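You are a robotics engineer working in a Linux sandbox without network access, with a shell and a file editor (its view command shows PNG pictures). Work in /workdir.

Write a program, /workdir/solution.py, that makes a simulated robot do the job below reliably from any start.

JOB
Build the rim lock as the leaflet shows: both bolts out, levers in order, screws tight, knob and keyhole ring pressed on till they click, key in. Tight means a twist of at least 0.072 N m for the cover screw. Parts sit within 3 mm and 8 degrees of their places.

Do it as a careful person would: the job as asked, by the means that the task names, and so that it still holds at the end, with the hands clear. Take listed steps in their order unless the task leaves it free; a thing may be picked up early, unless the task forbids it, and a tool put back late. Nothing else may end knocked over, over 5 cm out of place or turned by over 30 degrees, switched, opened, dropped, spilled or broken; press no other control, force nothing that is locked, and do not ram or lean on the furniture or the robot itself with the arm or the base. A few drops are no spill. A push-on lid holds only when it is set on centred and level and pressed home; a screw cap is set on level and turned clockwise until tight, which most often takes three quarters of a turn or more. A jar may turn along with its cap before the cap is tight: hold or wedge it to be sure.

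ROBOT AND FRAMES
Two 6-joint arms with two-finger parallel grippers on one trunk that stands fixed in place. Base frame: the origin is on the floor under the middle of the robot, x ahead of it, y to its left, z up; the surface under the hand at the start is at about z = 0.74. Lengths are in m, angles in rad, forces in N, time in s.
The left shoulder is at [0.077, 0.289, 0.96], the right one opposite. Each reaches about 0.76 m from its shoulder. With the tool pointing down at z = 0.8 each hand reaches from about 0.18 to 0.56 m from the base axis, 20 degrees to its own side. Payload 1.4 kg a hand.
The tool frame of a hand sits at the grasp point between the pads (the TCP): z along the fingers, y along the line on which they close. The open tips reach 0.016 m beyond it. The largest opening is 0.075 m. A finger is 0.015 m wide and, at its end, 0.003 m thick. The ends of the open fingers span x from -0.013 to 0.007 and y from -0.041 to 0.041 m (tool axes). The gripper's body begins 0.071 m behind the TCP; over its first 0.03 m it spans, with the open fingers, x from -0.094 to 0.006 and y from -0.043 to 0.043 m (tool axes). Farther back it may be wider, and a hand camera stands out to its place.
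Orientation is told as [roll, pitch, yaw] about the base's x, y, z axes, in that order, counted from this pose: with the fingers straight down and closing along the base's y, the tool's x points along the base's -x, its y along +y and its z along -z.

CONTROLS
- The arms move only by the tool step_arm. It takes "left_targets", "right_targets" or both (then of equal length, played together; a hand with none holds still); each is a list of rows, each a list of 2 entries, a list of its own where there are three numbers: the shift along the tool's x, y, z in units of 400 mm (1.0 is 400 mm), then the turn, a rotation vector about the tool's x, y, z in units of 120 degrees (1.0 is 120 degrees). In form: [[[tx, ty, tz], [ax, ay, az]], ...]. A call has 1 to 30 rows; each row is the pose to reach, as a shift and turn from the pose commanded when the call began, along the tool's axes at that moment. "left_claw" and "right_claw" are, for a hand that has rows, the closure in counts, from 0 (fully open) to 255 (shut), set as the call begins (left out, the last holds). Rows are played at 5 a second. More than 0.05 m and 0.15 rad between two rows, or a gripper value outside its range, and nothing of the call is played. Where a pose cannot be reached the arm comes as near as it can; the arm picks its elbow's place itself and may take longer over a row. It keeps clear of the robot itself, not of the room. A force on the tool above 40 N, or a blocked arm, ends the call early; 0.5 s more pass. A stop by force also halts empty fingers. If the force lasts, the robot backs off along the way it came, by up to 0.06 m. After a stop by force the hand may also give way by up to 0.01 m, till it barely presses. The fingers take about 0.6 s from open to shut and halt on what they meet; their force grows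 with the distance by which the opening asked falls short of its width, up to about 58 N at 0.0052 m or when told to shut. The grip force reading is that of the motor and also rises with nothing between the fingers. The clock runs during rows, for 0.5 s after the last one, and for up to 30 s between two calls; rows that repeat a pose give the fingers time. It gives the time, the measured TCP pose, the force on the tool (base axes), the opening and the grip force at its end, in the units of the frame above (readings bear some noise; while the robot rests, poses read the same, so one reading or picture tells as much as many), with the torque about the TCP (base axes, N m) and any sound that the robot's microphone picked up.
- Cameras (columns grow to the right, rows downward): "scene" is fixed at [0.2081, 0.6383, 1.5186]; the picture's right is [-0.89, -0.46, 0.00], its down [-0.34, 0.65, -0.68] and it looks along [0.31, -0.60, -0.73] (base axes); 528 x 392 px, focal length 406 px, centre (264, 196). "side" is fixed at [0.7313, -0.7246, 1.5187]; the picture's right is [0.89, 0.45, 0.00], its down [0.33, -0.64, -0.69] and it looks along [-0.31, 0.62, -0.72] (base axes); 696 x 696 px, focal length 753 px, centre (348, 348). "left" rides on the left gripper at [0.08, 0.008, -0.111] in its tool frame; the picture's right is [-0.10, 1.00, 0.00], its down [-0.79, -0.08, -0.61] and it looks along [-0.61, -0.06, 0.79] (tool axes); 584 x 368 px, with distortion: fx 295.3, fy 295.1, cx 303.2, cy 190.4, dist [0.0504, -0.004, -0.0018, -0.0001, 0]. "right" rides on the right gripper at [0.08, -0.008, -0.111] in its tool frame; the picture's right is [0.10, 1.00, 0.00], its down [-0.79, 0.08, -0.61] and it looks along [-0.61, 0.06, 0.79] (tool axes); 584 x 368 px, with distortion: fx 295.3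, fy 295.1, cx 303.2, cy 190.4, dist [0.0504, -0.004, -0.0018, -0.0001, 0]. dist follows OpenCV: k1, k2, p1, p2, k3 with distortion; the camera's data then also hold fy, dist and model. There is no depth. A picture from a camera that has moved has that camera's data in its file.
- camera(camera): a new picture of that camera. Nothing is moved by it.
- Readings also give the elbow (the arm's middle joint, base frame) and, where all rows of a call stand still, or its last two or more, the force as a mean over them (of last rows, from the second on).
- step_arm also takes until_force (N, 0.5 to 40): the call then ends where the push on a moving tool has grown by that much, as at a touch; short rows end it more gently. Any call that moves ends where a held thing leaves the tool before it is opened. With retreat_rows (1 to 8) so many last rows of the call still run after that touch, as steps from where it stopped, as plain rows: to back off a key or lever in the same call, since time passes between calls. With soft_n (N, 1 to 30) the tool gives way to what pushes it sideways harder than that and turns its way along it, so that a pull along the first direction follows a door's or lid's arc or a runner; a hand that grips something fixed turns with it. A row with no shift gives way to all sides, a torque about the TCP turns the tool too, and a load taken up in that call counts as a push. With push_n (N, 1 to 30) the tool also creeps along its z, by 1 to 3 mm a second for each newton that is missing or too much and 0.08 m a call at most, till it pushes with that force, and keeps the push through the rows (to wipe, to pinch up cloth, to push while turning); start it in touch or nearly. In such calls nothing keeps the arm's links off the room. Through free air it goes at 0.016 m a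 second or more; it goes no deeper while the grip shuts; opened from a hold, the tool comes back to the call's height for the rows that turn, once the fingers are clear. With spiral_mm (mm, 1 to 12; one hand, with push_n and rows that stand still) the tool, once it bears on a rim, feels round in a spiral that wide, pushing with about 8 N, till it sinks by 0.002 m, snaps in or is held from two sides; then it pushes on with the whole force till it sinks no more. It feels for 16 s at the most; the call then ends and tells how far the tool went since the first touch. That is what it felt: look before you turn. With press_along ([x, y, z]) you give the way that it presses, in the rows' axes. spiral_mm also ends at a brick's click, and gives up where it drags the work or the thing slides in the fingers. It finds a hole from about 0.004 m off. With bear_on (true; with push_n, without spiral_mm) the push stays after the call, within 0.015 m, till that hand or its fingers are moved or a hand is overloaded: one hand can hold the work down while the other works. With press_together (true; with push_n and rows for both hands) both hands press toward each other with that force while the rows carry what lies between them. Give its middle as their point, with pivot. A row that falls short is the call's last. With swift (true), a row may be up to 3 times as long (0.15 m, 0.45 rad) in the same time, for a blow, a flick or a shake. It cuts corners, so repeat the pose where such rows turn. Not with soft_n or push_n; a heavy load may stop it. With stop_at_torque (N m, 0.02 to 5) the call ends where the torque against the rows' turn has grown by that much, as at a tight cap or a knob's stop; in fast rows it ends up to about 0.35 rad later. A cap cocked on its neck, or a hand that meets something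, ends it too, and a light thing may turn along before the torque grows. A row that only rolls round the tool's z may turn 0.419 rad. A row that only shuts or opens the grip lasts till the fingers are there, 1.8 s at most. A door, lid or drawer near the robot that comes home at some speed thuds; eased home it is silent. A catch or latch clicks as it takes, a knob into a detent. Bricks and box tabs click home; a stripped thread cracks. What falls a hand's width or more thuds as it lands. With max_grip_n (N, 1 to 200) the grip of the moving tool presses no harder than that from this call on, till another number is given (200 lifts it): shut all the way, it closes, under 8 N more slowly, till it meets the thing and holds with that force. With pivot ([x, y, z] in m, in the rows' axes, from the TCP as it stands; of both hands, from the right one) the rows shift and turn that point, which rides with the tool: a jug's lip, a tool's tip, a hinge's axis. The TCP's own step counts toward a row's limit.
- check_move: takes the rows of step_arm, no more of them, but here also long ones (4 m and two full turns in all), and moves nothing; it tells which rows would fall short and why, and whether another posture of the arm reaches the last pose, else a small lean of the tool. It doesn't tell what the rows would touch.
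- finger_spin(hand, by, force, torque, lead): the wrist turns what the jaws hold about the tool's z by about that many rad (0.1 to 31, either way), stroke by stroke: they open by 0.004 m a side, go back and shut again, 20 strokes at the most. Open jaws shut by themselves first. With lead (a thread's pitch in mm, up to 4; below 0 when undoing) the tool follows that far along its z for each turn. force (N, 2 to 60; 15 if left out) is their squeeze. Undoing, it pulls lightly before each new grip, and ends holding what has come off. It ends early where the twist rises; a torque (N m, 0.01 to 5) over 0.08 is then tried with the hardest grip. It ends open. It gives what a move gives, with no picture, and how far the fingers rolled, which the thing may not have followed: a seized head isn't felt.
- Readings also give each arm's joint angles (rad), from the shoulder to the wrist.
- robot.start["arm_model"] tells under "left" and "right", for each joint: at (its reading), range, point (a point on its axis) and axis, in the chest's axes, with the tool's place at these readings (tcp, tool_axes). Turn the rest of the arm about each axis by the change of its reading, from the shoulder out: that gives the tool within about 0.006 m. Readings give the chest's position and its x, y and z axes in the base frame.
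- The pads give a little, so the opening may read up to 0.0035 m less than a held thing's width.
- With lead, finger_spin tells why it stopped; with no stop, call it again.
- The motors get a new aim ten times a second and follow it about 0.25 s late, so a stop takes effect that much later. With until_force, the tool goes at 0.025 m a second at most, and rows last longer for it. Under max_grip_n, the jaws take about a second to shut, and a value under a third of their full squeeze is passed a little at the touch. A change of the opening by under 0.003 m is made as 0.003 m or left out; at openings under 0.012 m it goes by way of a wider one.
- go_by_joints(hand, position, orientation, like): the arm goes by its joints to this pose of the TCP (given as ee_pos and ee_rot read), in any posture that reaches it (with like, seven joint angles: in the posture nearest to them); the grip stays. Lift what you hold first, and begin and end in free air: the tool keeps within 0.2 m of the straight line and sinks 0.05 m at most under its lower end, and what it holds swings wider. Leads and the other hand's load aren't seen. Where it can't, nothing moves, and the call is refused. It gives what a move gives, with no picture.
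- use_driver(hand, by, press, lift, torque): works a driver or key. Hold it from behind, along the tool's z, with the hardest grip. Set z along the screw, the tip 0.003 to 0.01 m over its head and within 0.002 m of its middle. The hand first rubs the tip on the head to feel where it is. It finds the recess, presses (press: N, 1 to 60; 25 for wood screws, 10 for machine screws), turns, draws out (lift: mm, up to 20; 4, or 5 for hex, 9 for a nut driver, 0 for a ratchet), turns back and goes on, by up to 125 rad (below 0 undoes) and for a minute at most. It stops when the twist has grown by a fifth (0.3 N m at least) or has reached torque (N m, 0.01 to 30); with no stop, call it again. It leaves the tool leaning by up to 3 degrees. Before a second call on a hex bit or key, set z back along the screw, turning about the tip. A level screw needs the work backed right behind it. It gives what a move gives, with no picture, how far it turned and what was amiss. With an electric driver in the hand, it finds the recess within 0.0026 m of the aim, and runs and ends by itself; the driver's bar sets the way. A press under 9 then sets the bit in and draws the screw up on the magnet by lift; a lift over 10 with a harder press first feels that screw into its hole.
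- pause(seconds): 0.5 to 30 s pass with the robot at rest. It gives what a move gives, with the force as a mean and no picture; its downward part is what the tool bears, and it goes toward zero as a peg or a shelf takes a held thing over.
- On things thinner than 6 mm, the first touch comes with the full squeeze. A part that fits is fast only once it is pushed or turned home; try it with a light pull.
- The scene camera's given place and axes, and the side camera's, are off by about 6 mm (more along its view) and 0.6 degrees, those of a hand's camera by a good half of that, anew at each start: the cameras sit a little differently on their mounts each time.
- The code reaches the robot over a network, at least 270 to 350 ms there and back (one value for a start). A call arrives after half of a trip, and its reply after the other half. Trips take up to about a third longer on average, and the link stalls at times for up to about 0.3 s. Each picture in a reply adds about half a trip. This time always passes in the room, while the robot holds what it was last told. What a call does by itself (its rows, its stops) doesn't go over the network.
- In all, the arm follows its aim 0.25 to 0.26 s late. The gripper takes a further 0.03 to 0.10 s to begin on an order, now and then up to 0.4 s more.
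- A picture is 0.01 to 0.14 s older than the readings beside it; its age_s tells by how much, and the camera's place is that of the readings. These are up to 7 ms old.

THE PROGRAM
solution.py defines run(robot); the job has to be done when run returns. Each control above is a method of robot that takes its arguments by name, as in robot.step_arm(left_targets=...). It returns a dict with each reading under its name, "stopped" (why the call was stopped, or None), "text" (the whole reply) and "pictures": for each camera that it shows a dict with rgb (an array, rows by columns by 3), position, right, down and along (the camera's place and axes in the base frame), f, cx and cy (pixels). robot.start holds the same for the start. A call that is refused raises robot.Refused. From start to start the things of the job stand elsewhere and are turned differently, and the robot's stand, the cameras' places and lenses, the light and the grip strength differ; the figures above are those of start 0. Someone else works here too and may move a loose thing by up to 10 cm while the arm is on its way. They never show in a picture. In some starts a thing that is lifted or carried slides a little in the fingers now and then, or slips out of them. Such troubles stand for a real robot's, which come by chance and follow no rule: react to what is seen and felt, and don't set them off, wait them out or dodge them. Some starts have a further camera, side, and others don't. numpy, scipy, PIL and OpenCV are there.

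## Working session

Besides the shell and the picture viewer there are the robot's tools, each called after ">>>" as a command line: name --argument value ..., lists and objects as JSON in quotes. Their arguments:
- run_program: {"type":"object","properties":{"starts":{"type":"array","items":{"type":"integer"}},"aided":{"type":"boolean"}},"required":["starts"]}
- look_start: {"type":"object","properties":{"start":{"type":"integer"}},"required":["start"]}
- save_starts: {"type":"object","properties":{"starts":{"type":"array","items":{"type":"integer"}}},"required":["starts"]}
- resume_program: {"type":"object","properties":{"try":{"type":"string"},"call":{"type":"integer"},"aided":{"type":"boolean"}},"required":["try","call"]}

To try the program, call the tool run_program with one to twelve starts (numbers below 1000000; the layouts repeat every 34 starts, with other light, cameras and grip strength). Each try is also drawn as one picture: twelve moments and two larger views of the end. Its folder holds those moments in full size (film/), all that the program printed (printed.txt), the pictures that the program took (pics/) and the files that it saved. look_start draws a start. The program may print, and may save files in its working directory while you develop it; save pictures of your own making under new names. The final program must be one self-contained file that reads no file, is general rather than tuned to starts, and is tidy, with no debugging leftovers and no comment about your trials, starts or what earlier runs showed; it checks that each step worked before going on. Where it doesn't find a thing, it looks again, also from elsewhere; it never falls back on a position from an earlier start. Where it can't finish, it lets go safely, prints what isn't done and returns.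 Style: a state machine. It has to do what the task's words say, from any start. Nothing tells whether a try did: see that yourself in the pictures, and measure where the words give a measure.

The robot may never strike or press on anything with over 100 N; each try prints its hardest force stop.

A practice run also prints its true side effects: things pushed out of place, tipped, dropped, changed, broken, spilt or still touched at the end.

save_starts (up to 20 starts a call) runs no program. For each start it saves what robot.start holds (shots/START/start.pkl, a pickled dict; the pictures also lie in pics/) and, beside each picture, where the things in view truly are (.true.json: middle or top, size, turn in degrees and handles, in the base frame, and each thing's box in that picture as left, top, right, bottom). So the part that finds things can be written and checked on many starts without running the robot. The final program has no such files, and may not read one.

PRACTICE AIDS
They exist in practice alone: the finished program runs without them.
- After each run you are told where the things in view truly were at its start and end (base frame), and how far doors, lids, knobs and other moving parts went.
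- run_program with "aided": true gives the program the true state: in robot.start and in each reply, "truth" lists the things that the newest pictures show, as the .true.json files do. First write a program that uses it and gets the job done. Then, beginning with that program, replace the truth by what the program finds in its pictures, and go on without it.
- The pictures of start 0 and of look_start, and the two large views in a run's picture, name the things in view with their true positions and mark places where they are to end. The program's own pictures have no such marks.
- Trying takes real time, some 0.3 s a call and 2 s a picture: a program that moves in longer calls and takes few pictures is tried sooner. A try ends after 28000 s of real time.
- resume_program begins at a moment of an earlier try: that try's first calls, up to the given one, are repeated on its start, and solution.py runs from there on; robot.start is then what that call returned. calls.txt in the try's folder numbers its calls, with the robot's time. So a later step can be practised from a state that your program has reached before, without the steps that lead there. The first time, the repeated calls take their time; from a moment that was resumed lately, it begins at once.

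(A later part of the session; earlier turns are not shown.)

```bash
cd /workdir && export OMP_NUM_THREADS=1 && timeout 200 python3 tools/partlog.py "green lever" 051_start10{52,29,38,41,43,48,50,32,49,23,21} | cut -c1-200; timeout 100 python3 tools/partlog.py "red lever" 051_start1048 | cut -c1-200; grep -v "travel" runs/051_start1048/log.txt | awk '$1>=228 && $1<=312' | grep -v "==\|CONV\|susp\|fits\|EXAM" | cut -c1-170 | head -64
```

```text
051_start1052 
   271 l w28 0° direct .56(2,0°) .49 .47 .55 .57 .57 T3 z1.7
051_start1029 
   335 l w43.8 30° relay .55 .54 !ngers missed the green lever 
   369 l w19.2 19° relay .60 .57 .55(3,5°) .52 
   394 r w28 8° direct .67 .68 .66 .65 .63 .63 T2 z-0.6
051_start1038 
   292 r w43.8 30° relay .55(3,3°) .57(2,2°) .54(3,3°) .57 
   321 r w28 0° direct .67(3,1°) .65 .61 .59 .64 .61 T2 z-0.2
051_start1041 
   277 r w28 23° direct .59 .62 .60 .56 .54 .49 T2 z0.6
051_start1043 
   285 l w28 38° direct .62 .63 .61 .56 .61 .60 T3 z1.3
051_start1048 
   412 l w43.8 45° relay .54 .55(2,0°) !ngers missed the green lever 
   446 l w43.8 45° relay .54 .55 ! in the way of the left hand 
   477 l w43.8 45° relay .53 .52 !ngers missed the green lever 
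   509 l w43.8 45° relay .55 .53 !ngers missed the green lever 
   541 l w43.8 45° relay .56 .53 !ngers missed the green lever 
   573 l w0.0 39° drag 
   596 l w28 46° relay .54 .51 ! in the way of the left hand 
   628 l w28 19° relay .67 .65 !ngers missed the green lever 
   661 l w43.8 38° relay .60 .58 !ngers missed the green lever 
   694 l w0.0 27° drag 
   718 l w19.2 22° relay .55 .57(2,1°) ! in the way of the left hand 
   750 l w0.0 25° drag 
   773 l w3 9° handover .45(0,10°) .40(1,10°) !ngers missed the green lever
051_start1050 
   311 l w43.8 38° relay .53(2,0°) .53 !ngers missed the green lever 
   352 l w43.8 38° relay .54 .52 ! in the way of the left hand 
   386 l w19.2 19° relay .61 .58 .54(4,11°) .53 
   416 r w28 8° direct .00 !en lever is not where it was 
   440 r w28 8° direct .66 .67 .64 .64 .63 .62 T2 z-0.5
051_start1032 
   323 r w43.8 45° relay .55(3,1°) .57(2,0°) .58 .56 
   350 r w28 0° direct .66(2,1°) .64 .59 .57 .64 .57 T2 z-0.6
051_start1049 
   265 l w43.8 30° relay .64(2,1°) .62 .58 .59 
   292 l w28 8° direct .67 .65 .62 .57 .64 .58 T2 z0.0
051_start1023 
   282 l w28 38° direct .66 .70 .64 .65 .63 .67 T3 z2.3
051_start1021 
   323 l w43.8 30° relay .51(3,1°) .44(2,1°) !ngers missed the green lever 
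   356 l w28 31° handover .51 .50(3,1°) .47 !pose is now the measured one 
   395 l w28 31° relay .52(2,1°) .53(2,0°) .45(2,3°) .50 
   424 r w28 8° direct .65(3,0°) .65 .61 .58 .62 .61 T2 z-0.0
051_start1048 
   232 l w43.8 38° relay .58(2,0°) .53 !fingers missed the red lever 
   267 l w19.2 19° relay .66 .62 !fingers missed the red lever 
   300 l w19.2 46° relay .56 .47 .43(3,11°) .59(4,5°) 
   344 r w28 15° direct .64(2,0°) .62 .61 .63 .60 .55 T3 z-0.5
 229  670.5    track v[229] CASE score 0.47 moved [-0.0 0.2 0.4][0.1 -0.1 0.2]
 232  677.0    track v[232] CASE score 0.54 moved [0.4 0.1 0.3][0.1 -0.1 -0.0]
 232  677.0    track v[229, 232] DEADBOLT score 0.70 moved [-0.7 0.1 0.4][-0.6 0.2 0.2]
 232  677.0    plan left cost 9.4 width 43.8 at [607.1 80.1 755.5] tilt 38° relay to [284.9 -52.3 740.0]
 235  691.1     opening left 57.8 -> 58.1 tool went [0.7 0.5 1.6]
 238  698.5    track v[238] LEVER score 0.58 moved [-0.4 1.5 -0.5][0.0 0.2 0.1]
 239  700.9     opening left 48.3 -> 47.9 tool went [-0.2 -0.2 -1.3]
 240  703.8       ease  [-0.2 0.1 -0.0][-0.1 0.3 0.0]
 242  705.1    track v[242] LEVER score 0.53 moved [-1.1 -0.6 0.3][0.1 0.3 -0.1]
 243  709.0       ease onward [2.1 -0.8 3.5][-0.2 -0.3 0.1]
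 244  712.2       ease onward [2.4 -0.5 2.0][-0.2 -0.3 0.0]
 245  715.5       ease onward [2.4 -0.3 3.1][-0.2 -0.5 0.0]
 246  718.7       ease onward [3.6 -1.3 5.1][-0.2 -0.6 -0.1]
 247  721.9       ease onward [3.7 -0.4 4.9][-0.1 -0.7 -0.2]
 248  725.2       ease onward [3.0 -1.4 4.5][-0.1 -0.8 -0.1]
 248  725.2     landed in 6 [1.5 -0.8 3.0][-0.1 -0.8 -0.1] ()
 249  727.0     opening left 0.0 -> 0.0 tool went [1.8 -0.0 0.5]
 249  727.0 SETBACK pick red lever Setback('the fingers missed the red lever')
 251  729.9     opening left 4.0 -> 4.1 tool went [0.1 0.1 0.0]
 253  733.7     opening left 75.0 -> 74.8 tool went [-0.8 0.7 1.0]
 267  765.2    plan left cost 10.2 width 19.2 at [603.6 77.9 755.5] tilt 19° relay to [333.7 -117.7 744.5]
 268  773.9     opening left 33.2 -> 33.0 tool went [0.3 0.1 2.2]
 272  786.5    track v[272] LEVER score 0.66 moved [0.3 0.9 -0.3][0.1 -0.0 0.2]
 273  789.0     opening left 27.2 -> 26.9 tool went [0.3 0.1 0.0]
 274  791.9       ease  [0.1 0.9 0.5][0.1 -0.3 0.1]
 276  793.2    track v[276] LEVER score 0.62 moved [-0.1 -0.3 -0.3][0.2 -0.1 -0.1]
 277  797.0       ease onward [3.9 -0.8 5.5][0.0 -0.7 -0.1]
 278  800.2       ease onward [5.5 -1.6 8.7][-0.3 -1.3 -0.2]
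 279  803.5       ease onward [3.8 -0.1 5.0][-0.1 -0.5 -0.0]
 280  806.7       ease onward [5.0 -0.4 8.3][-0.2 -0.8 -0.1]
 281  810.0       ease onward [3.4 -0.9 4.6][-0.0 -0.5 -0.2]
 282  813.2       ease onward [3.5 -0.5 4.3][-0.2 -0.7 0.1]
 282  813.2     landed in 6 [2.0 0.1 2.8][-0.2 -0.7 0.1] ()
 283  815.0     opening left 0.0 -> 0.0 tool went [0.4 -1.8 1.3]
 283  815.0 SETBACK pick red lever Setback('the fingers missed the red lever')
 285  817.9     opening left 4.0 -> 4.1 tool went [0.5 0.3 0.3]
 287  821.6     opening left 75.0 -> 75.1 tool went [0.4 0.5 4.6]
 300  847.7    plan left cost 11.6 width 19.2 at [614.9 67.0 755.5] tilt 46° relay to [309.5 -80.6 744.6]
 301  856.3     opening left 33.2 -> 33.7 tool went [-0.5 -0.2 -2.9]
 304  863.0    track v[304] LEVER score 0.56 moved [-0.4 0.1 -0.3][-0.0 -0.0 -0.2]
 305  865.4     opening left 27.2 -> 27.5 tool went [-1.0 0.3 -2.1]
 306  868.2       ease  [1.1 1.2 -1.2][0.1 0.3 0.0]
 308  869.6    track v[308] LEVER score 0.47 moved [0.2 -0.9 -0.4][-0.1 -0.1 -0.1]
 309  873.4       ease onward [4.1 -0.7 5.7][-0.4 -0.6 -0.0]
 310  876.7       ease onward [3.5 0.7 4.3][-0.3 -0.4 -0.1]
 311  879.9       ease onward [3.8 0.4 4.1][-0.2 -0.7 0.3]
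 312  883.2       ease onward [3.5 0.6 1.8][0.0 -0.4 0.1]
 312  883.2     landed in 4 [2.0 0.4 0.3][0.0 -0.4 0.1] ()
```

```bash
cd /workdir && wc -l src/*.py && cat src/k_hunt.py
```

```text
    98 src/a_head.py
   288 src/b_shape.py
    88 src/c_shapes.py
   148 src/d_view.py
    80 src/d_wfit.py
   188 src/e_find.py
    65 src/e_kin.py
   368 src/f_arm.py
   231 src/g_parts.py
    84 src/h_calib.py
   225 src/i_bench.py
   270 src/j_plan.py
   151 src/k_hold.py
   228 src/k_hunt.py
    70 src/k_screw.py
   279 src/l_job.py
  2861 total


# ---------------------------------------------------------------- looking for a part that has gone astray

def novelty(view, before):
    """From 0 to 1, how much each pixel differs from an earlier picture from the same place, shadows aside."""
    now = view.tints(0.9)
    then = sample(before.tints(0.9), before.project(view.ground(TABLE + 20)))
    then += np.median((now - then)[::4, ::4], axis=(0, 1))
    low, high = (spread(then, np.ones((3, 3), np.uint8)) for spread in (cv2.erode, cv2.dilate))
    change = np.maximum(np.maximum(now - high, (low - now) * np.float32([0.25, 1, 1])), 0)
    return ramp(np.linalg.norm(change / (0.2, 0.06, 0.06), axis=2), 0.4, 1.1)


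def jostled(poses, centre, spread, rng):
    """The poses, each shifted and turned at random about a point of the thing."""
    twists = rng.normal(size=(len(poses), 6)) * spread * (rng.random((len(poses), 6)) < 0.6)
    result = poses.copy()
    result[:, :3, :3] = rot(twists[:, 3:]) @ poses[:, :3, :3]
    result[:, :3, 3] += twists[:, :3] + (poses - result)[:, :3, :3] @ centre
    return result


class Hunt:
    """Looks for a part that may lie anywhere and anyhow, by its colour and by what has changed on the bench."""
    POINTS = 300

    def __init__(self, bench, part, leniency=1.0):
        self.bench, self.part, self.leniency = bench, part, leniency
        self.revisited, self.tried, self.finds = {}, [], []
        self.last = apply(part.last_seen, part.shape.centre)

    # ---- pictures

    def add(self, view, before=None):
        """Works out, from -1 to 1, how much each pixel of a picture speaks for the part."""
        bench, part = self.bench, self.part
        view.materials = materials(view)
        table, free, own = (view.materials[name] for name in ("table", "free", part.colour))
        table *= 1 - own * (part.colour == "green")
        unlike = [thing for thing in bench.things if part.colour in ("red", "green", "blue") or (
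            thing is not bench.case and part.colour in ("brass", "yellow") and thing.colour in ("dark", "steel"))]
        known = silhouette(view, bench.others(part), 2) | (bench.clutter.gap(view.ground(TABLE + 3)) < 3)
        pro, con = np.where(known, own * ~silhouette(view, bench.others(part, *unlike), 2), 1 - table), table
        if before and before.scene[part] is not None:
            stale = [(thing.shape, then) for thing, then in before.scene.items()
                     if then is not None and (thing is part or not np.array_equal(then, thing.where))]
            stale += [(thing.shape, thing.where) for thing, then in before.scene.items()
                      if thing.where is not None and thing is not part and not np.array_equal(then, thing.where)]
            fresh, changed = ~silhouette(view, stale, 3), novelty(view, before)
            pro = np.where(fresh, changed * (1 - table), pro)
            con = np.maximum(con, fresh * (1 - 0.7 * own))
        view.signs = (free * (pro - (1 - pro) * con)).astype(np.float32)
        view.materials["sought"] = (1 + view.signs) / 2
        return view

    def revisit(self, before):
        if before not in self.revisited:
            view = self.bench.look_from(before.arm, before.arm.true_pose(before.reading))
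            self.revisited[before] = self.add(self.bench.register(view) if before in self.bench.lock_views else view, before)
        return self.revisited[before]

    # ---- poses

    def agreement(self, views, where):
        """From -1 to 1, how much the pixels that a pose covers speak for the part."""
        points, others = apply(where, (self.part.mark or self.part.shape).some(self.POINTS)), self.bench.others(self.part)
        signs = np.concatenate([sample(view.signs, view.project(points))[view.sees(points + Z, others)] for view in views])
        return signs.sum() / (len(signs) + 10)

    def room(self, points):
        return np.minimum(gaps(points, self.bench.others(self.part)), points[..., 2] - TABLE)

    def likelihood(self, views, poses):
        """How well each pose covers the signs of the part, and rests on something without sinking into it."""
        shape = self.part.shape
        points = apply_each(poses, shape.some(self.POINTS))
        cell, covered = 1.3 * np.sqrt(shape.area / self.POINTS), 0.0
        for view in views:
            uv = view.project(points)
            size = cell * view.focal[0] / np.linalg.norm(points[0, 0] - view.eye)
            cells = (uv // size).astype(int) % 32 @ (32, 1) + 1024 * np.arange(len(poses))[:, None]
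            covered += (sample(view.signs, uv) / np.bincount(cells.ravel())[cells]).sum(1)
        room = self.room(points[:, :100] + Z)
        return covered * cell ** 2 / (shape.area / 4 * len(views)) - 2 * (room < 0).mean(1) - 0.03 * room.min(1).clip(2)

    def rough_poses(self, views, spot):
        """A few unlike poses near a spot that suit the signs, by random search."""
        part, shape, rng = self.part, self.part.shape, np.random.default_rng(0)
        square = np.tile(Rotation.create_group("O").as_matrix(), (100, 1, 1))
        turns = np.concatenate([Rotation.random(1200, random_state=0).as_matrix(),
                                spun(2, rng.uniform(0, 2 * np.pi, len(square)))[:, :3, :3] @ square])
        poses = np.array([lying(shape, r, TABLE) for r in turns])
        poses[:, :2, 3] += spot[:2] + rng.normal(size=(len(poses), 2)) * (4 + shape.radius / 5)
        poses[:, 2, 3] += rng.uniform(-0.3, 1, len(poses)).clip(0) * min(self.bench.roof(spot[None])[0] - TABLE, 45)
        scores = np.concatenate([self.likelihood(views, some) for some in np.array_split(poses, 4)])
        for count, scale in zip(np.geomspace(120, 24, 22).astype(int), np.geomspace(1, 0.1, 22)):
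            best = np.argsort(-scores)[:count]
            tries = jostled(np.repeat(poses[best], 9, 0), shape.centre, scale * sigmas(6 + shape.radius / 6, 25), rng)
            tries[::9] = poses[best]
            results = self.likelihood(views, tries).reshape(count, 9)
            poses, scores = tries[results.argmax(1) + 9 * np.arange(count)], results.max(1)
        unlike = []
        for where in poses[np.argsort(-scores)]:
            if all(np.dot(part.apart(where, other), (3, 1)) > 14 for other in unlike):
                unlike.append(where)
        middle = pose(shape.centre)
        flips = [unlike[0] @ middle @ pose(r=turn(axis, 180)) @ inv(middle) for axis in (X, Y, Z)]
        return unlike[:6] + flips

    def settled(self, views, where):
        """Slides a pose along the line of sight till it rests on something, since pictures tell distances poorly."""
        points, slides = apply(where, self.part.shape.skin), steps(10, 0.5)
        sight = unit(sum(unit(view.eye - points.mean(0)) for view in views))
        room = self.room(points + slides[:, None, None] * sight).min(1)
        return shifted(where, sight * slides[np.argmin(np.abs(room - 0.3).clip(0.6) + np.abs(slides) / 4)])

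    def polished(self, views, where):
        """Score and mean pose of the fits to each picture by itself, since each camera may be a little off."""
        centre = self.part.shape.centre
        matches = [self.bench.match([view], self.part, where) for view in views]
        fits = [match.refine(where, pose(apply(where, centre)), sigmas((1.5, 1.5, 0.5), 1.5)) for match in matches]
        twist = np.mean([twist_between(where, fit, centre) for fit in fits], axis=0)
        return np.mean([match.score(fit) for match, fit in zip(matches, fits)]), nudged(where, twist, apply(where, centre))

    def fit(self, views, guess):
        match, frame = self.bench.match(views, self.part, guess), pose(apply(guess, self.part.shape.centre), guess[:3, :3])
        swing = steps(1, 1) * min(8.0, 200 / self.part.shape.radius)
        found = match.search(guess, frame, *[steps(3, 1.5)] * 3, swing, swing, swing)
        found = match.refine(match.refine(found, frame, sigmas(2, 4)), frame, sigmas(2, 4), (1, 0.7, 0.7))
        resting, floating = self.polished(views, self.settled(views, found)), self.polished(views, found)
        return resting if resting[0] > 0.85 * floating[0] else floating

    def convincing(self, score, agreement):
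        least = self.part.least_score
        return score > self.leniency * least and score + 0.4 * agreement > np.sqrt(self.leniency) * (least + 0.13)

    def is_decoy(self, score, where):
        """An empty hole looks a little like the screw that belongs in it."""
        seats = [self.bench.case.where @ part.home for part in self.bench.parts if part.finish == "screw"]
        return self.part.finish == "screw" and score < 0.43 and min(self.part.apart(where, seat)[0] for seat in seats) < 8

    def examine(self, spot):
        """Takes a close look at a spot, and tells whether the part is there beyond doubt."""
        bench, part = self.bench, self.part
        self.tried.append(spot)
        close = [self.add(bench.register(view) if bench.over_lock(spot, 70) else view) for view in bench.look_twice(spot)]
        if not close:
            return False
        if bench.over_lock(spot, 40):
            close += map(self.revisit, bench.lock_views)
        views = list(dict.fromkeys(close + best_views(list(self.revisited.values()), part.shape, pose(spot), [], 2)))
        home, guesses = bench.case.where @ part.home, self.rough_poses(views, spot)
        guesses += [home] if bench.over_lock(spot, 0) else [part.nearest_rest(guess) for guess in guesses[:1] + guesses[-3:]]
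        guesses += [part.last_seen] * int(np.linalg.norm(spot - self.last) < 30)
        fits = [self.fit(close, guess) for guess in guesses]
        fits = [(0 if self.is_decoy(score, where) else score, where) for score, where in fits]
        merits = ([score + 0.06 * (part.rests_at(where, 3) or part.apart(where, home)[0] < 3) for score, where in fits]
                  + 0.2 * self.likelihood(views, np.array([where for _, where in fits])))
        return self.note(views, *fits[merits.argmax()])

    def note(self, views, score, where):
        """Keeps a fit that may be the part. It is worth less in mid-air, in clutter, or where finds have come to nothing."""
        bench, part = self.bench, self.part
        middle, skin = apply(where, part.shape.centre), apply(where, part.shape.skin)
        letdowns = sum(np.linalg.norm(middle - other) < 30 for other in part.found_at)
        unmoved = not letdowns and np.linalg.norm(middle - self.last) < 8 and part.rests_at(part.last_seen, 2)
        agreement = 1.0 if unmoved else self.agreement(views, where)    # steel may mirror the table
        if not (self.convincing(score, agreement) and bench.off_leaflet(middle) and (agreement > 0.15 or bench.over_lock(middle, 0))):
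            return False
        worth = (score + 0.1 * agreement + 0.15 * unmoved - 0.04 * min(letdowns, 3)
                 - 0.005 * max(self.room(skin).min() - 4, 0) - 0.12 * (bench.clutter.gap(skin) < 3).mean())
        self.finds.append((worth, where))
        return worth > (2 if part.colour == "steel" else 1) * part.least_score + 0.02

    # ---- searches

    def suspects(self):
        """The spots at which the pictures show signs of the part, the likeliest first."""
        shape, chart = self.part.shape, Chart(self.revisited.values(), TABLE + 12, [], "sought")
        size = (3 + shape.radius / 2.5) / Chart.CELL
        shares = cv2.GaussianBlur(chart.looks[0].clip(0), (0, 0), size) * 2 * np.pi * (size * Chart.CELL) ** 2 / (shape.area / 6)
        shares *= self.bench.off_leaflet(chart.cells) & (platform_gap(chart.cells) > -5)
        peaks = (shares == ndimage.maximum_filter(shares, int(3 * size))) & (shares > 0.15)
        ranks = np.abs(np.log(shares[peaks])) + np.linalg.norm((chart.cells[peaks] - self.last)[:, :2], axis=1) / 150
        return chart.cells[peaks][np.argsort(ranks)]

    def look_into(self, spots, count):
        fresh = (spot for spot in spots if all(np.linalg.norm((spot - other)[:2]) > 15 for other in self.tried))
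        return any(map(self.examine, itertools.islice(fresh, count)))

    def search(self, befores):
        for before in befores:
            self.revisit(before)
        return self.look_into(self.suspects(), 3)

    def search_anew(self):
        self.revisited, self.tried = {view: self.add(view) for view in self.bench.look_round()}, []
        sightings = self.bench.sightings(self.part, list(self.revisited))
        return self.look_into([apply(where, self.part.shape.centre) for _, where in sightings], 2) or self.search([])

    def find(self):
        """Looks where the part was last and near there, then all over the bench, and then once more from other places.

        It stops at a find that is beyond doubt, or else takes the best one.
        """
        bench, part = self.bench, self.part
        part.where = None
        near = best_views(bench.bench_views, COVER, flat(*self.last[:2], TABLE), [], 2)
        if not (part.colour == "steel" and part.rests_at(part.last_seen, 2) and self.look_into([self.last], 1)
                or self.search(bench.lock_views + near[:1] if bench.over_lock(self.last, 90) else near)
                or self.search(bench.lock_views + bench.bench_views) or self.search_anew() or self.finds):
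            return False
        _, where = max(self.finds, key=lambda find: find[0])
        skin = apply(where, part.shape.skin)
        alone = gaps(skin, bench.others(part)).min() > 4 and bench.clutter.gap(skin).min() > 2
        part.lay(where, 6 if alone else 2.5)
        part.found_at.append(part.middle)
        return True

    def at_home(self):
        """Looks at the lock from two sides, and tells whether the part is in its place."""
        bench, part = self.bench, self.part
        views, home = [self.revisit(before) for before in bench.lock_views], bench.case.where @ part.home
        slips = steps(6, 1), steps(6, 1), steps(3, 3), [0], [0], steps(9, 3)
        score, part.where = track(bench.match(views, part, home), home, pose(apply(home, part.shape.centre)),
                                  sigmas((1, 1, 1), (1.5, 1.5, 2)), slips)
        return self.convincing(score, self.agreement(views, part.where)) and part.is_in(home)
```

```bash
cd /workdir && cat src/l_job.py
```

```text
# ---------------------------------------------------------------- the job

class Job:
    """The state machine. Each state is a method that returns the next one, or None at the end."""
    PATIENCE = 12

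    def __init__(self, robot):
        self.robot = robot
        self.bench = Bench([Arm(robot, side) for side in ("right", "left")])
        self.part = self.plan = self.hold = self.hunt = None
        self.setbacks, self.uncovered = 0, False

    def step(self, state):
        """Runs one state. A setback leads to recovery, and too many with one part to giving up."""
        try:
            return state()
        except (Setback, ValueError, self.robot.Refused) as setback:
            print(f"{state.__name__}: {setback}")
            self.setbacks += 1
            return self.recover if self.setbacks <= self.PATIENCE else self.give_up

    @property
    def due(self):
        """The part whose turn it is."""
        return next((part for part in self.bench.parts if not part.fitted), None)

    @property
    def home(self):
        return self.bench.case.where @ self.part.home

    @property
    def leniency(self):
        """With each setback, a little less has to show of a part for it to count as seen."""
        return max(0.9 ** self.setbacks, 0.6)

    # ---- getting hold of a part

    def survey(self):
        for arm in self.bench.arms:
            arm.park()
        self.bench.survey()
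        return self.next_part

    def next_part(self):
        self.part = self.due
        if not self.part:
            return self.finish
        return self.find if self.part.where is None or self.part.tumbled else self.choose

    def sighted(self, view):
        """Corrects the pose of the lying part by a close picture, and tells whether that shows it."""
        part = self.part
        doubt = sigmas((1.5, 1.5, 1), (2, 2, 3)) if part.tumbled else sigmas((1.5, 1.5, 0.5), (0.3, 0.3, 3))
        yaws = [0] if part.is_round(part.where) else steps(9, 3)
        score, where = track(self.bench.match([view], part, part.where), part.at_rest(part.where), pose(part.middle),
                             doubt, (steps(7, 1), steps(7, 1), [0], [0], [0], yaws))
        if score > self.leniency * part.least_score:
            part.where = where
        return part.where is where

    def confirm(self, view):
        if not self.sighted(view):
            raise Setback(f"the {self.part.name} is not where it was")

    def choose(self):
        if self.part is not self.due:
            return self.next_part
        self.part.where = self.part.at_rest(self.part.where)
        self.plan = Planner(self.bench, self.part).best()
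        if not np.isfinite(self.plan.cost):
            raise Setback(f"no hand can get at the {self.part.name}")
        return self.pick if self.plan.drag is None else self.drag

    def drag(self):
        arm, part, grip = self.bench.use(self.plan.arm), self.part, self.plan.grip
        arm.set_opening(grip.width)
        arm.travel(shifted(part.where @ grip.tool, 20 * Z))
        self.confirm(arm.look())
        arm.move(shifted(part.where @ grip.tool, 3 * Z), 4.0)
        arm.drag(self.plan.drag)
        part.where = shifted(part.where, self.plan.drag)
        self.setbacks += 1
        return self.find if self.setbacks <= self.PATIENCE else self.give_up

    def pick(self):
        arm, part, grip = self.bench.use(self.plan.arm), self.part, self.plan.grip
        way = way_in(part.where @ grip.tool)
        opening = roomiest_opening(part.where @ grip.tool, grip.width, grip.slack, self.bench.others())
        arm.set_opening(opening if opening >= grip.width + 11 else grip.width + 14)
        arm.travel(shifted(part.where @ grip.tool, 45 * way))
        self.confirm(arm.look())
        if opening < grip.width + 11:
            arm.set_opening(opening)
        arm.ease(shifted(part.where @ grip.tool, 18 * way))
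        self.confirm(arm.look())
        arm.land(part.where @ grip.tool, way, 12)
        self.take_hold(arm, grip, part.where)
        self.hold.inspect(arm.look())
        arm.move(shifted(arm.tool, 45 * Z), 8.0)
        self.see_held()
        return self.fit if self.plan.stop is None else self.hand_over if self.plan.taker else self.set_down

    def take_hold(self, arm, grip, where):
        hold = Hold(self.bench, arm, self.part, grip, where)
        if not hold.firm:
            raise Setback(f"the fingers missed the {self.part.name}")
        self.hold = hold

    def see_held(self):
        """Looks at the part in the fingers, and returns the picture."""
        view, hidden = self.hold.arm.look(), self.part.colour == "steel" and not self.hold.grip.final
        if not self.hold.firm or self.hold.inspect(view) < (0 if hidden else 0.8 * self.leniency ** 3 * self.part.least_score):
            raise Setback(f"the {self.part.name} is not in the fingers as it should be")
        return view

    def let_go(self, way):
        hold, self.hold = self.hold, None
        hold.let_go(way)

    def set_down(self):
        hold, stop, part = self.hold, self.plan.stop, self.part
        self.bench.use(hold.arm).travel(hold.tool_for(shifted(stop, 35 * Z)))
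        hold.inspect(hold.arm.look())
        hold.arm.ease(*[hold.tool_for(shifted(stop, height * Z)) for height in (7, 5, 3, 1, 0, -1, -1.5)], force=0.6)
        self.let_go(40 * way_in(hold.arm.tool))
        part.lay(part.where, 5)
        return self.choose if not part.tumbled and self.sighted(hold.arm.look()) else self.find

    def hand_over(self):
        giving, taker, grip, part = self.hold, self.plan.taker, self.plan.taker_grip, self.part
        giver = giving.arm
        giver.travel(giving.tool_for(self.plan.stop))
        self.see_held()
        where, fingers = giving.where, [(shape, giver.tool @ place) for shape, place in hand_shapes(giver.opening)]
        taker.set_opening(roomiest_opening(where @ grip.tool, grip.width, grip.slack, [(part.shape, where), *fingers]))
        taker.travel(where @ grip.tool @ pose(-45 * Z))
        for back in (18, 0):
            where = giving.seen_from(taker.look())
            taker.land(where @ grip.tool @ pose(-back * Z), -taker.tool[:3, 2], 10)
        self.take_hold(taker, grip, where)
        giving.let_go(-45 * giver.tool[:3, 2])
        self.hold.seen_from(giver.look())
        giver.park()
        self.see_held()
        return self.fit

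    # ---- putting it in

    def sight_home(self):
        view = self.see_held()
        return self.bench.sight_lock(view, (self.part.shape, self.hold.where)) @ self.part.home

    def fit(self):
        hold, part, arm = self.hold, self.part, self.hold.arm
        if not Planner(self.bench, part).face_home(hold):
            raise Setback(f"the {part.name} sits badly in the fingers")
        arm.travel(hold.tool_for(shifted(self.home, Z * (part.entry + 18))))
        home = self.sight_home()
        for _ in range(4):
            arm.ease(hold.tool_for(shifted(home, Z * (part.entry + 7))))
            home = self.sight_home()
            if hold.feel_in(home):
                if part.slides:
                    hold.line_up(home)
                self.let_go(Z * (part.entry + 22))
                part.where = shifted(self.home, Z * (4 if part.finish == "screw" else 0))
                return self.fasten
        raise Setback(f"the {part.name} would not go in")

    def fasten(self):
        if self.part.fast or not self.part.finish:
            return self.check
        return self.screw_down if self.part.finish == "screw" else self.press_home

    def press_home(self):
        part = self.part
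        plan = Planner(self.bench, part).for_pressing()
        if not np.isfinite(plan.cost):
            raise Setback(f"no hand can press the {part.name} on")
        arm, grip = self.bench.use(plan.arm), plan.grip
        arm.set_opening(grip.width + grip.slack)
        arm.travel(shifted(self.home @ grip.tool, 25 * Z))
        home = shifted(self.bench.sight_lock(arm.look()) @ part.home, Z)
        arm.land(home @ grip.tool, Z, 12)
        self.take_hold(arm, grip, home)
        arm.press()
        if not arm.clicked:
            raise Setback(f"the {part.name} did not click")
        self.let_go(Z * (part.entry + 22))
        return self.check

    def screw_down(self):
        spinner = Spinner(self.bench, self.part)
        height = spinner.measure()
        for _ in range(7):
            spinner.run_down(max(height, 1.0))
            height = spinner.measure()
            if height < 2 and spinner.tighten():
                self.part.fast = True
                return self.check
        raise Setback(f"the {self.part.name} would not tighten")

    def check(self):
        hunt = Hunt(self.bench, self.part, self.leniency)
        if not hunt.at_home():
            raise Setback(f"the {self.part.name} is not seen in its place")
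        return self.accept(hunt)

    def accept(self, hunt):
        """Notes the part as fitted, and how the lock looks with it."""
        self.part.where, self.part.fitted = self.home, True
        self.bench.lock_views = [hunt.revisit(before).keep(self.bench.things) for before in self.bench.lock_views]
        self.plan, self.setbacks = None, 0
        return self.next_part

    # ---- setbacks

    def recover(self):
        """Gets the empty hands clear. A part that is still held is set down, and any other is looked for."""
        if self.plan:
            self.part.failed_grips += [grip.tool for grip in (self.plan.grip, self.plan.taker_grip) if grip]
            self.plan = None
        if self.hold:
            self.hold.arm.take(self.robot.pause(seconds=1))
            if not self.hold.firm:
                self.part.where, self.hold = self.hold.where, None
        for arm in self.bench.arms:
            if not arm.parked and not (self.hold and self.hold.arm is arm):
                arm.withdraw()
        if self.part:
            return self.put_back if self.hold else self.find
        return self.next_part if self.bench.lock_views else self.survey

    def put_back(self):
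        self.plan = Plan(stop=Planner(self.bench, self.part).way_down(self.hold))
        return self.set_down

    def find(self):
        part, cover = self.part, self.bench.named["cover"]
        if part.where is not None:
            part.last_seen = part.where
        hunt = self.hunt = self.hunt or Hunt(self.bench, part, self.leniency)
        found, self.hunt = hunt.find(), None
        if not found and not (self.uncovered or cover.fitted or cover.where is None):
            return self.uncover
        if not found:
            raise Setback(f"the {part.name} was not found")
        if not part.is_in(self.home):
            return self.choose
        return self.fasten if part.finish and not part.fast else self.accept(hunt)

    def uncover(self):
        """Sets the cover aside, since what is missing may lie under it."""
        missing, self.part, self.uncovered = self.part, self.bench.named["cover"], True
        missing.last_seen = self.part.where
        self.plan = Planner(self.bench, self.part).aside()
        return self.pick if np.isfinite(self.plan.cost) else self.next_part

    def give_up(self):
        """Sets down what is held, gets the hands clear and says what is left to do."""
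        if self.hold and self.step(self.put_back) == self.set_down:
            self.step(self.set_down)
        self.hold = None
        self.step(self.recover)
        self.step(self.finish)
        print("Not done:", ", ".join(part.name for part in self.bench.parts if not part.fitted) or "parking the hands")

    def finish(self):
        for arm in self.bench.arms:
            arm.park()


def run(robot):
    job = Job(robot)
    state = job.survey
    while state:
        state = job.step(state)
```

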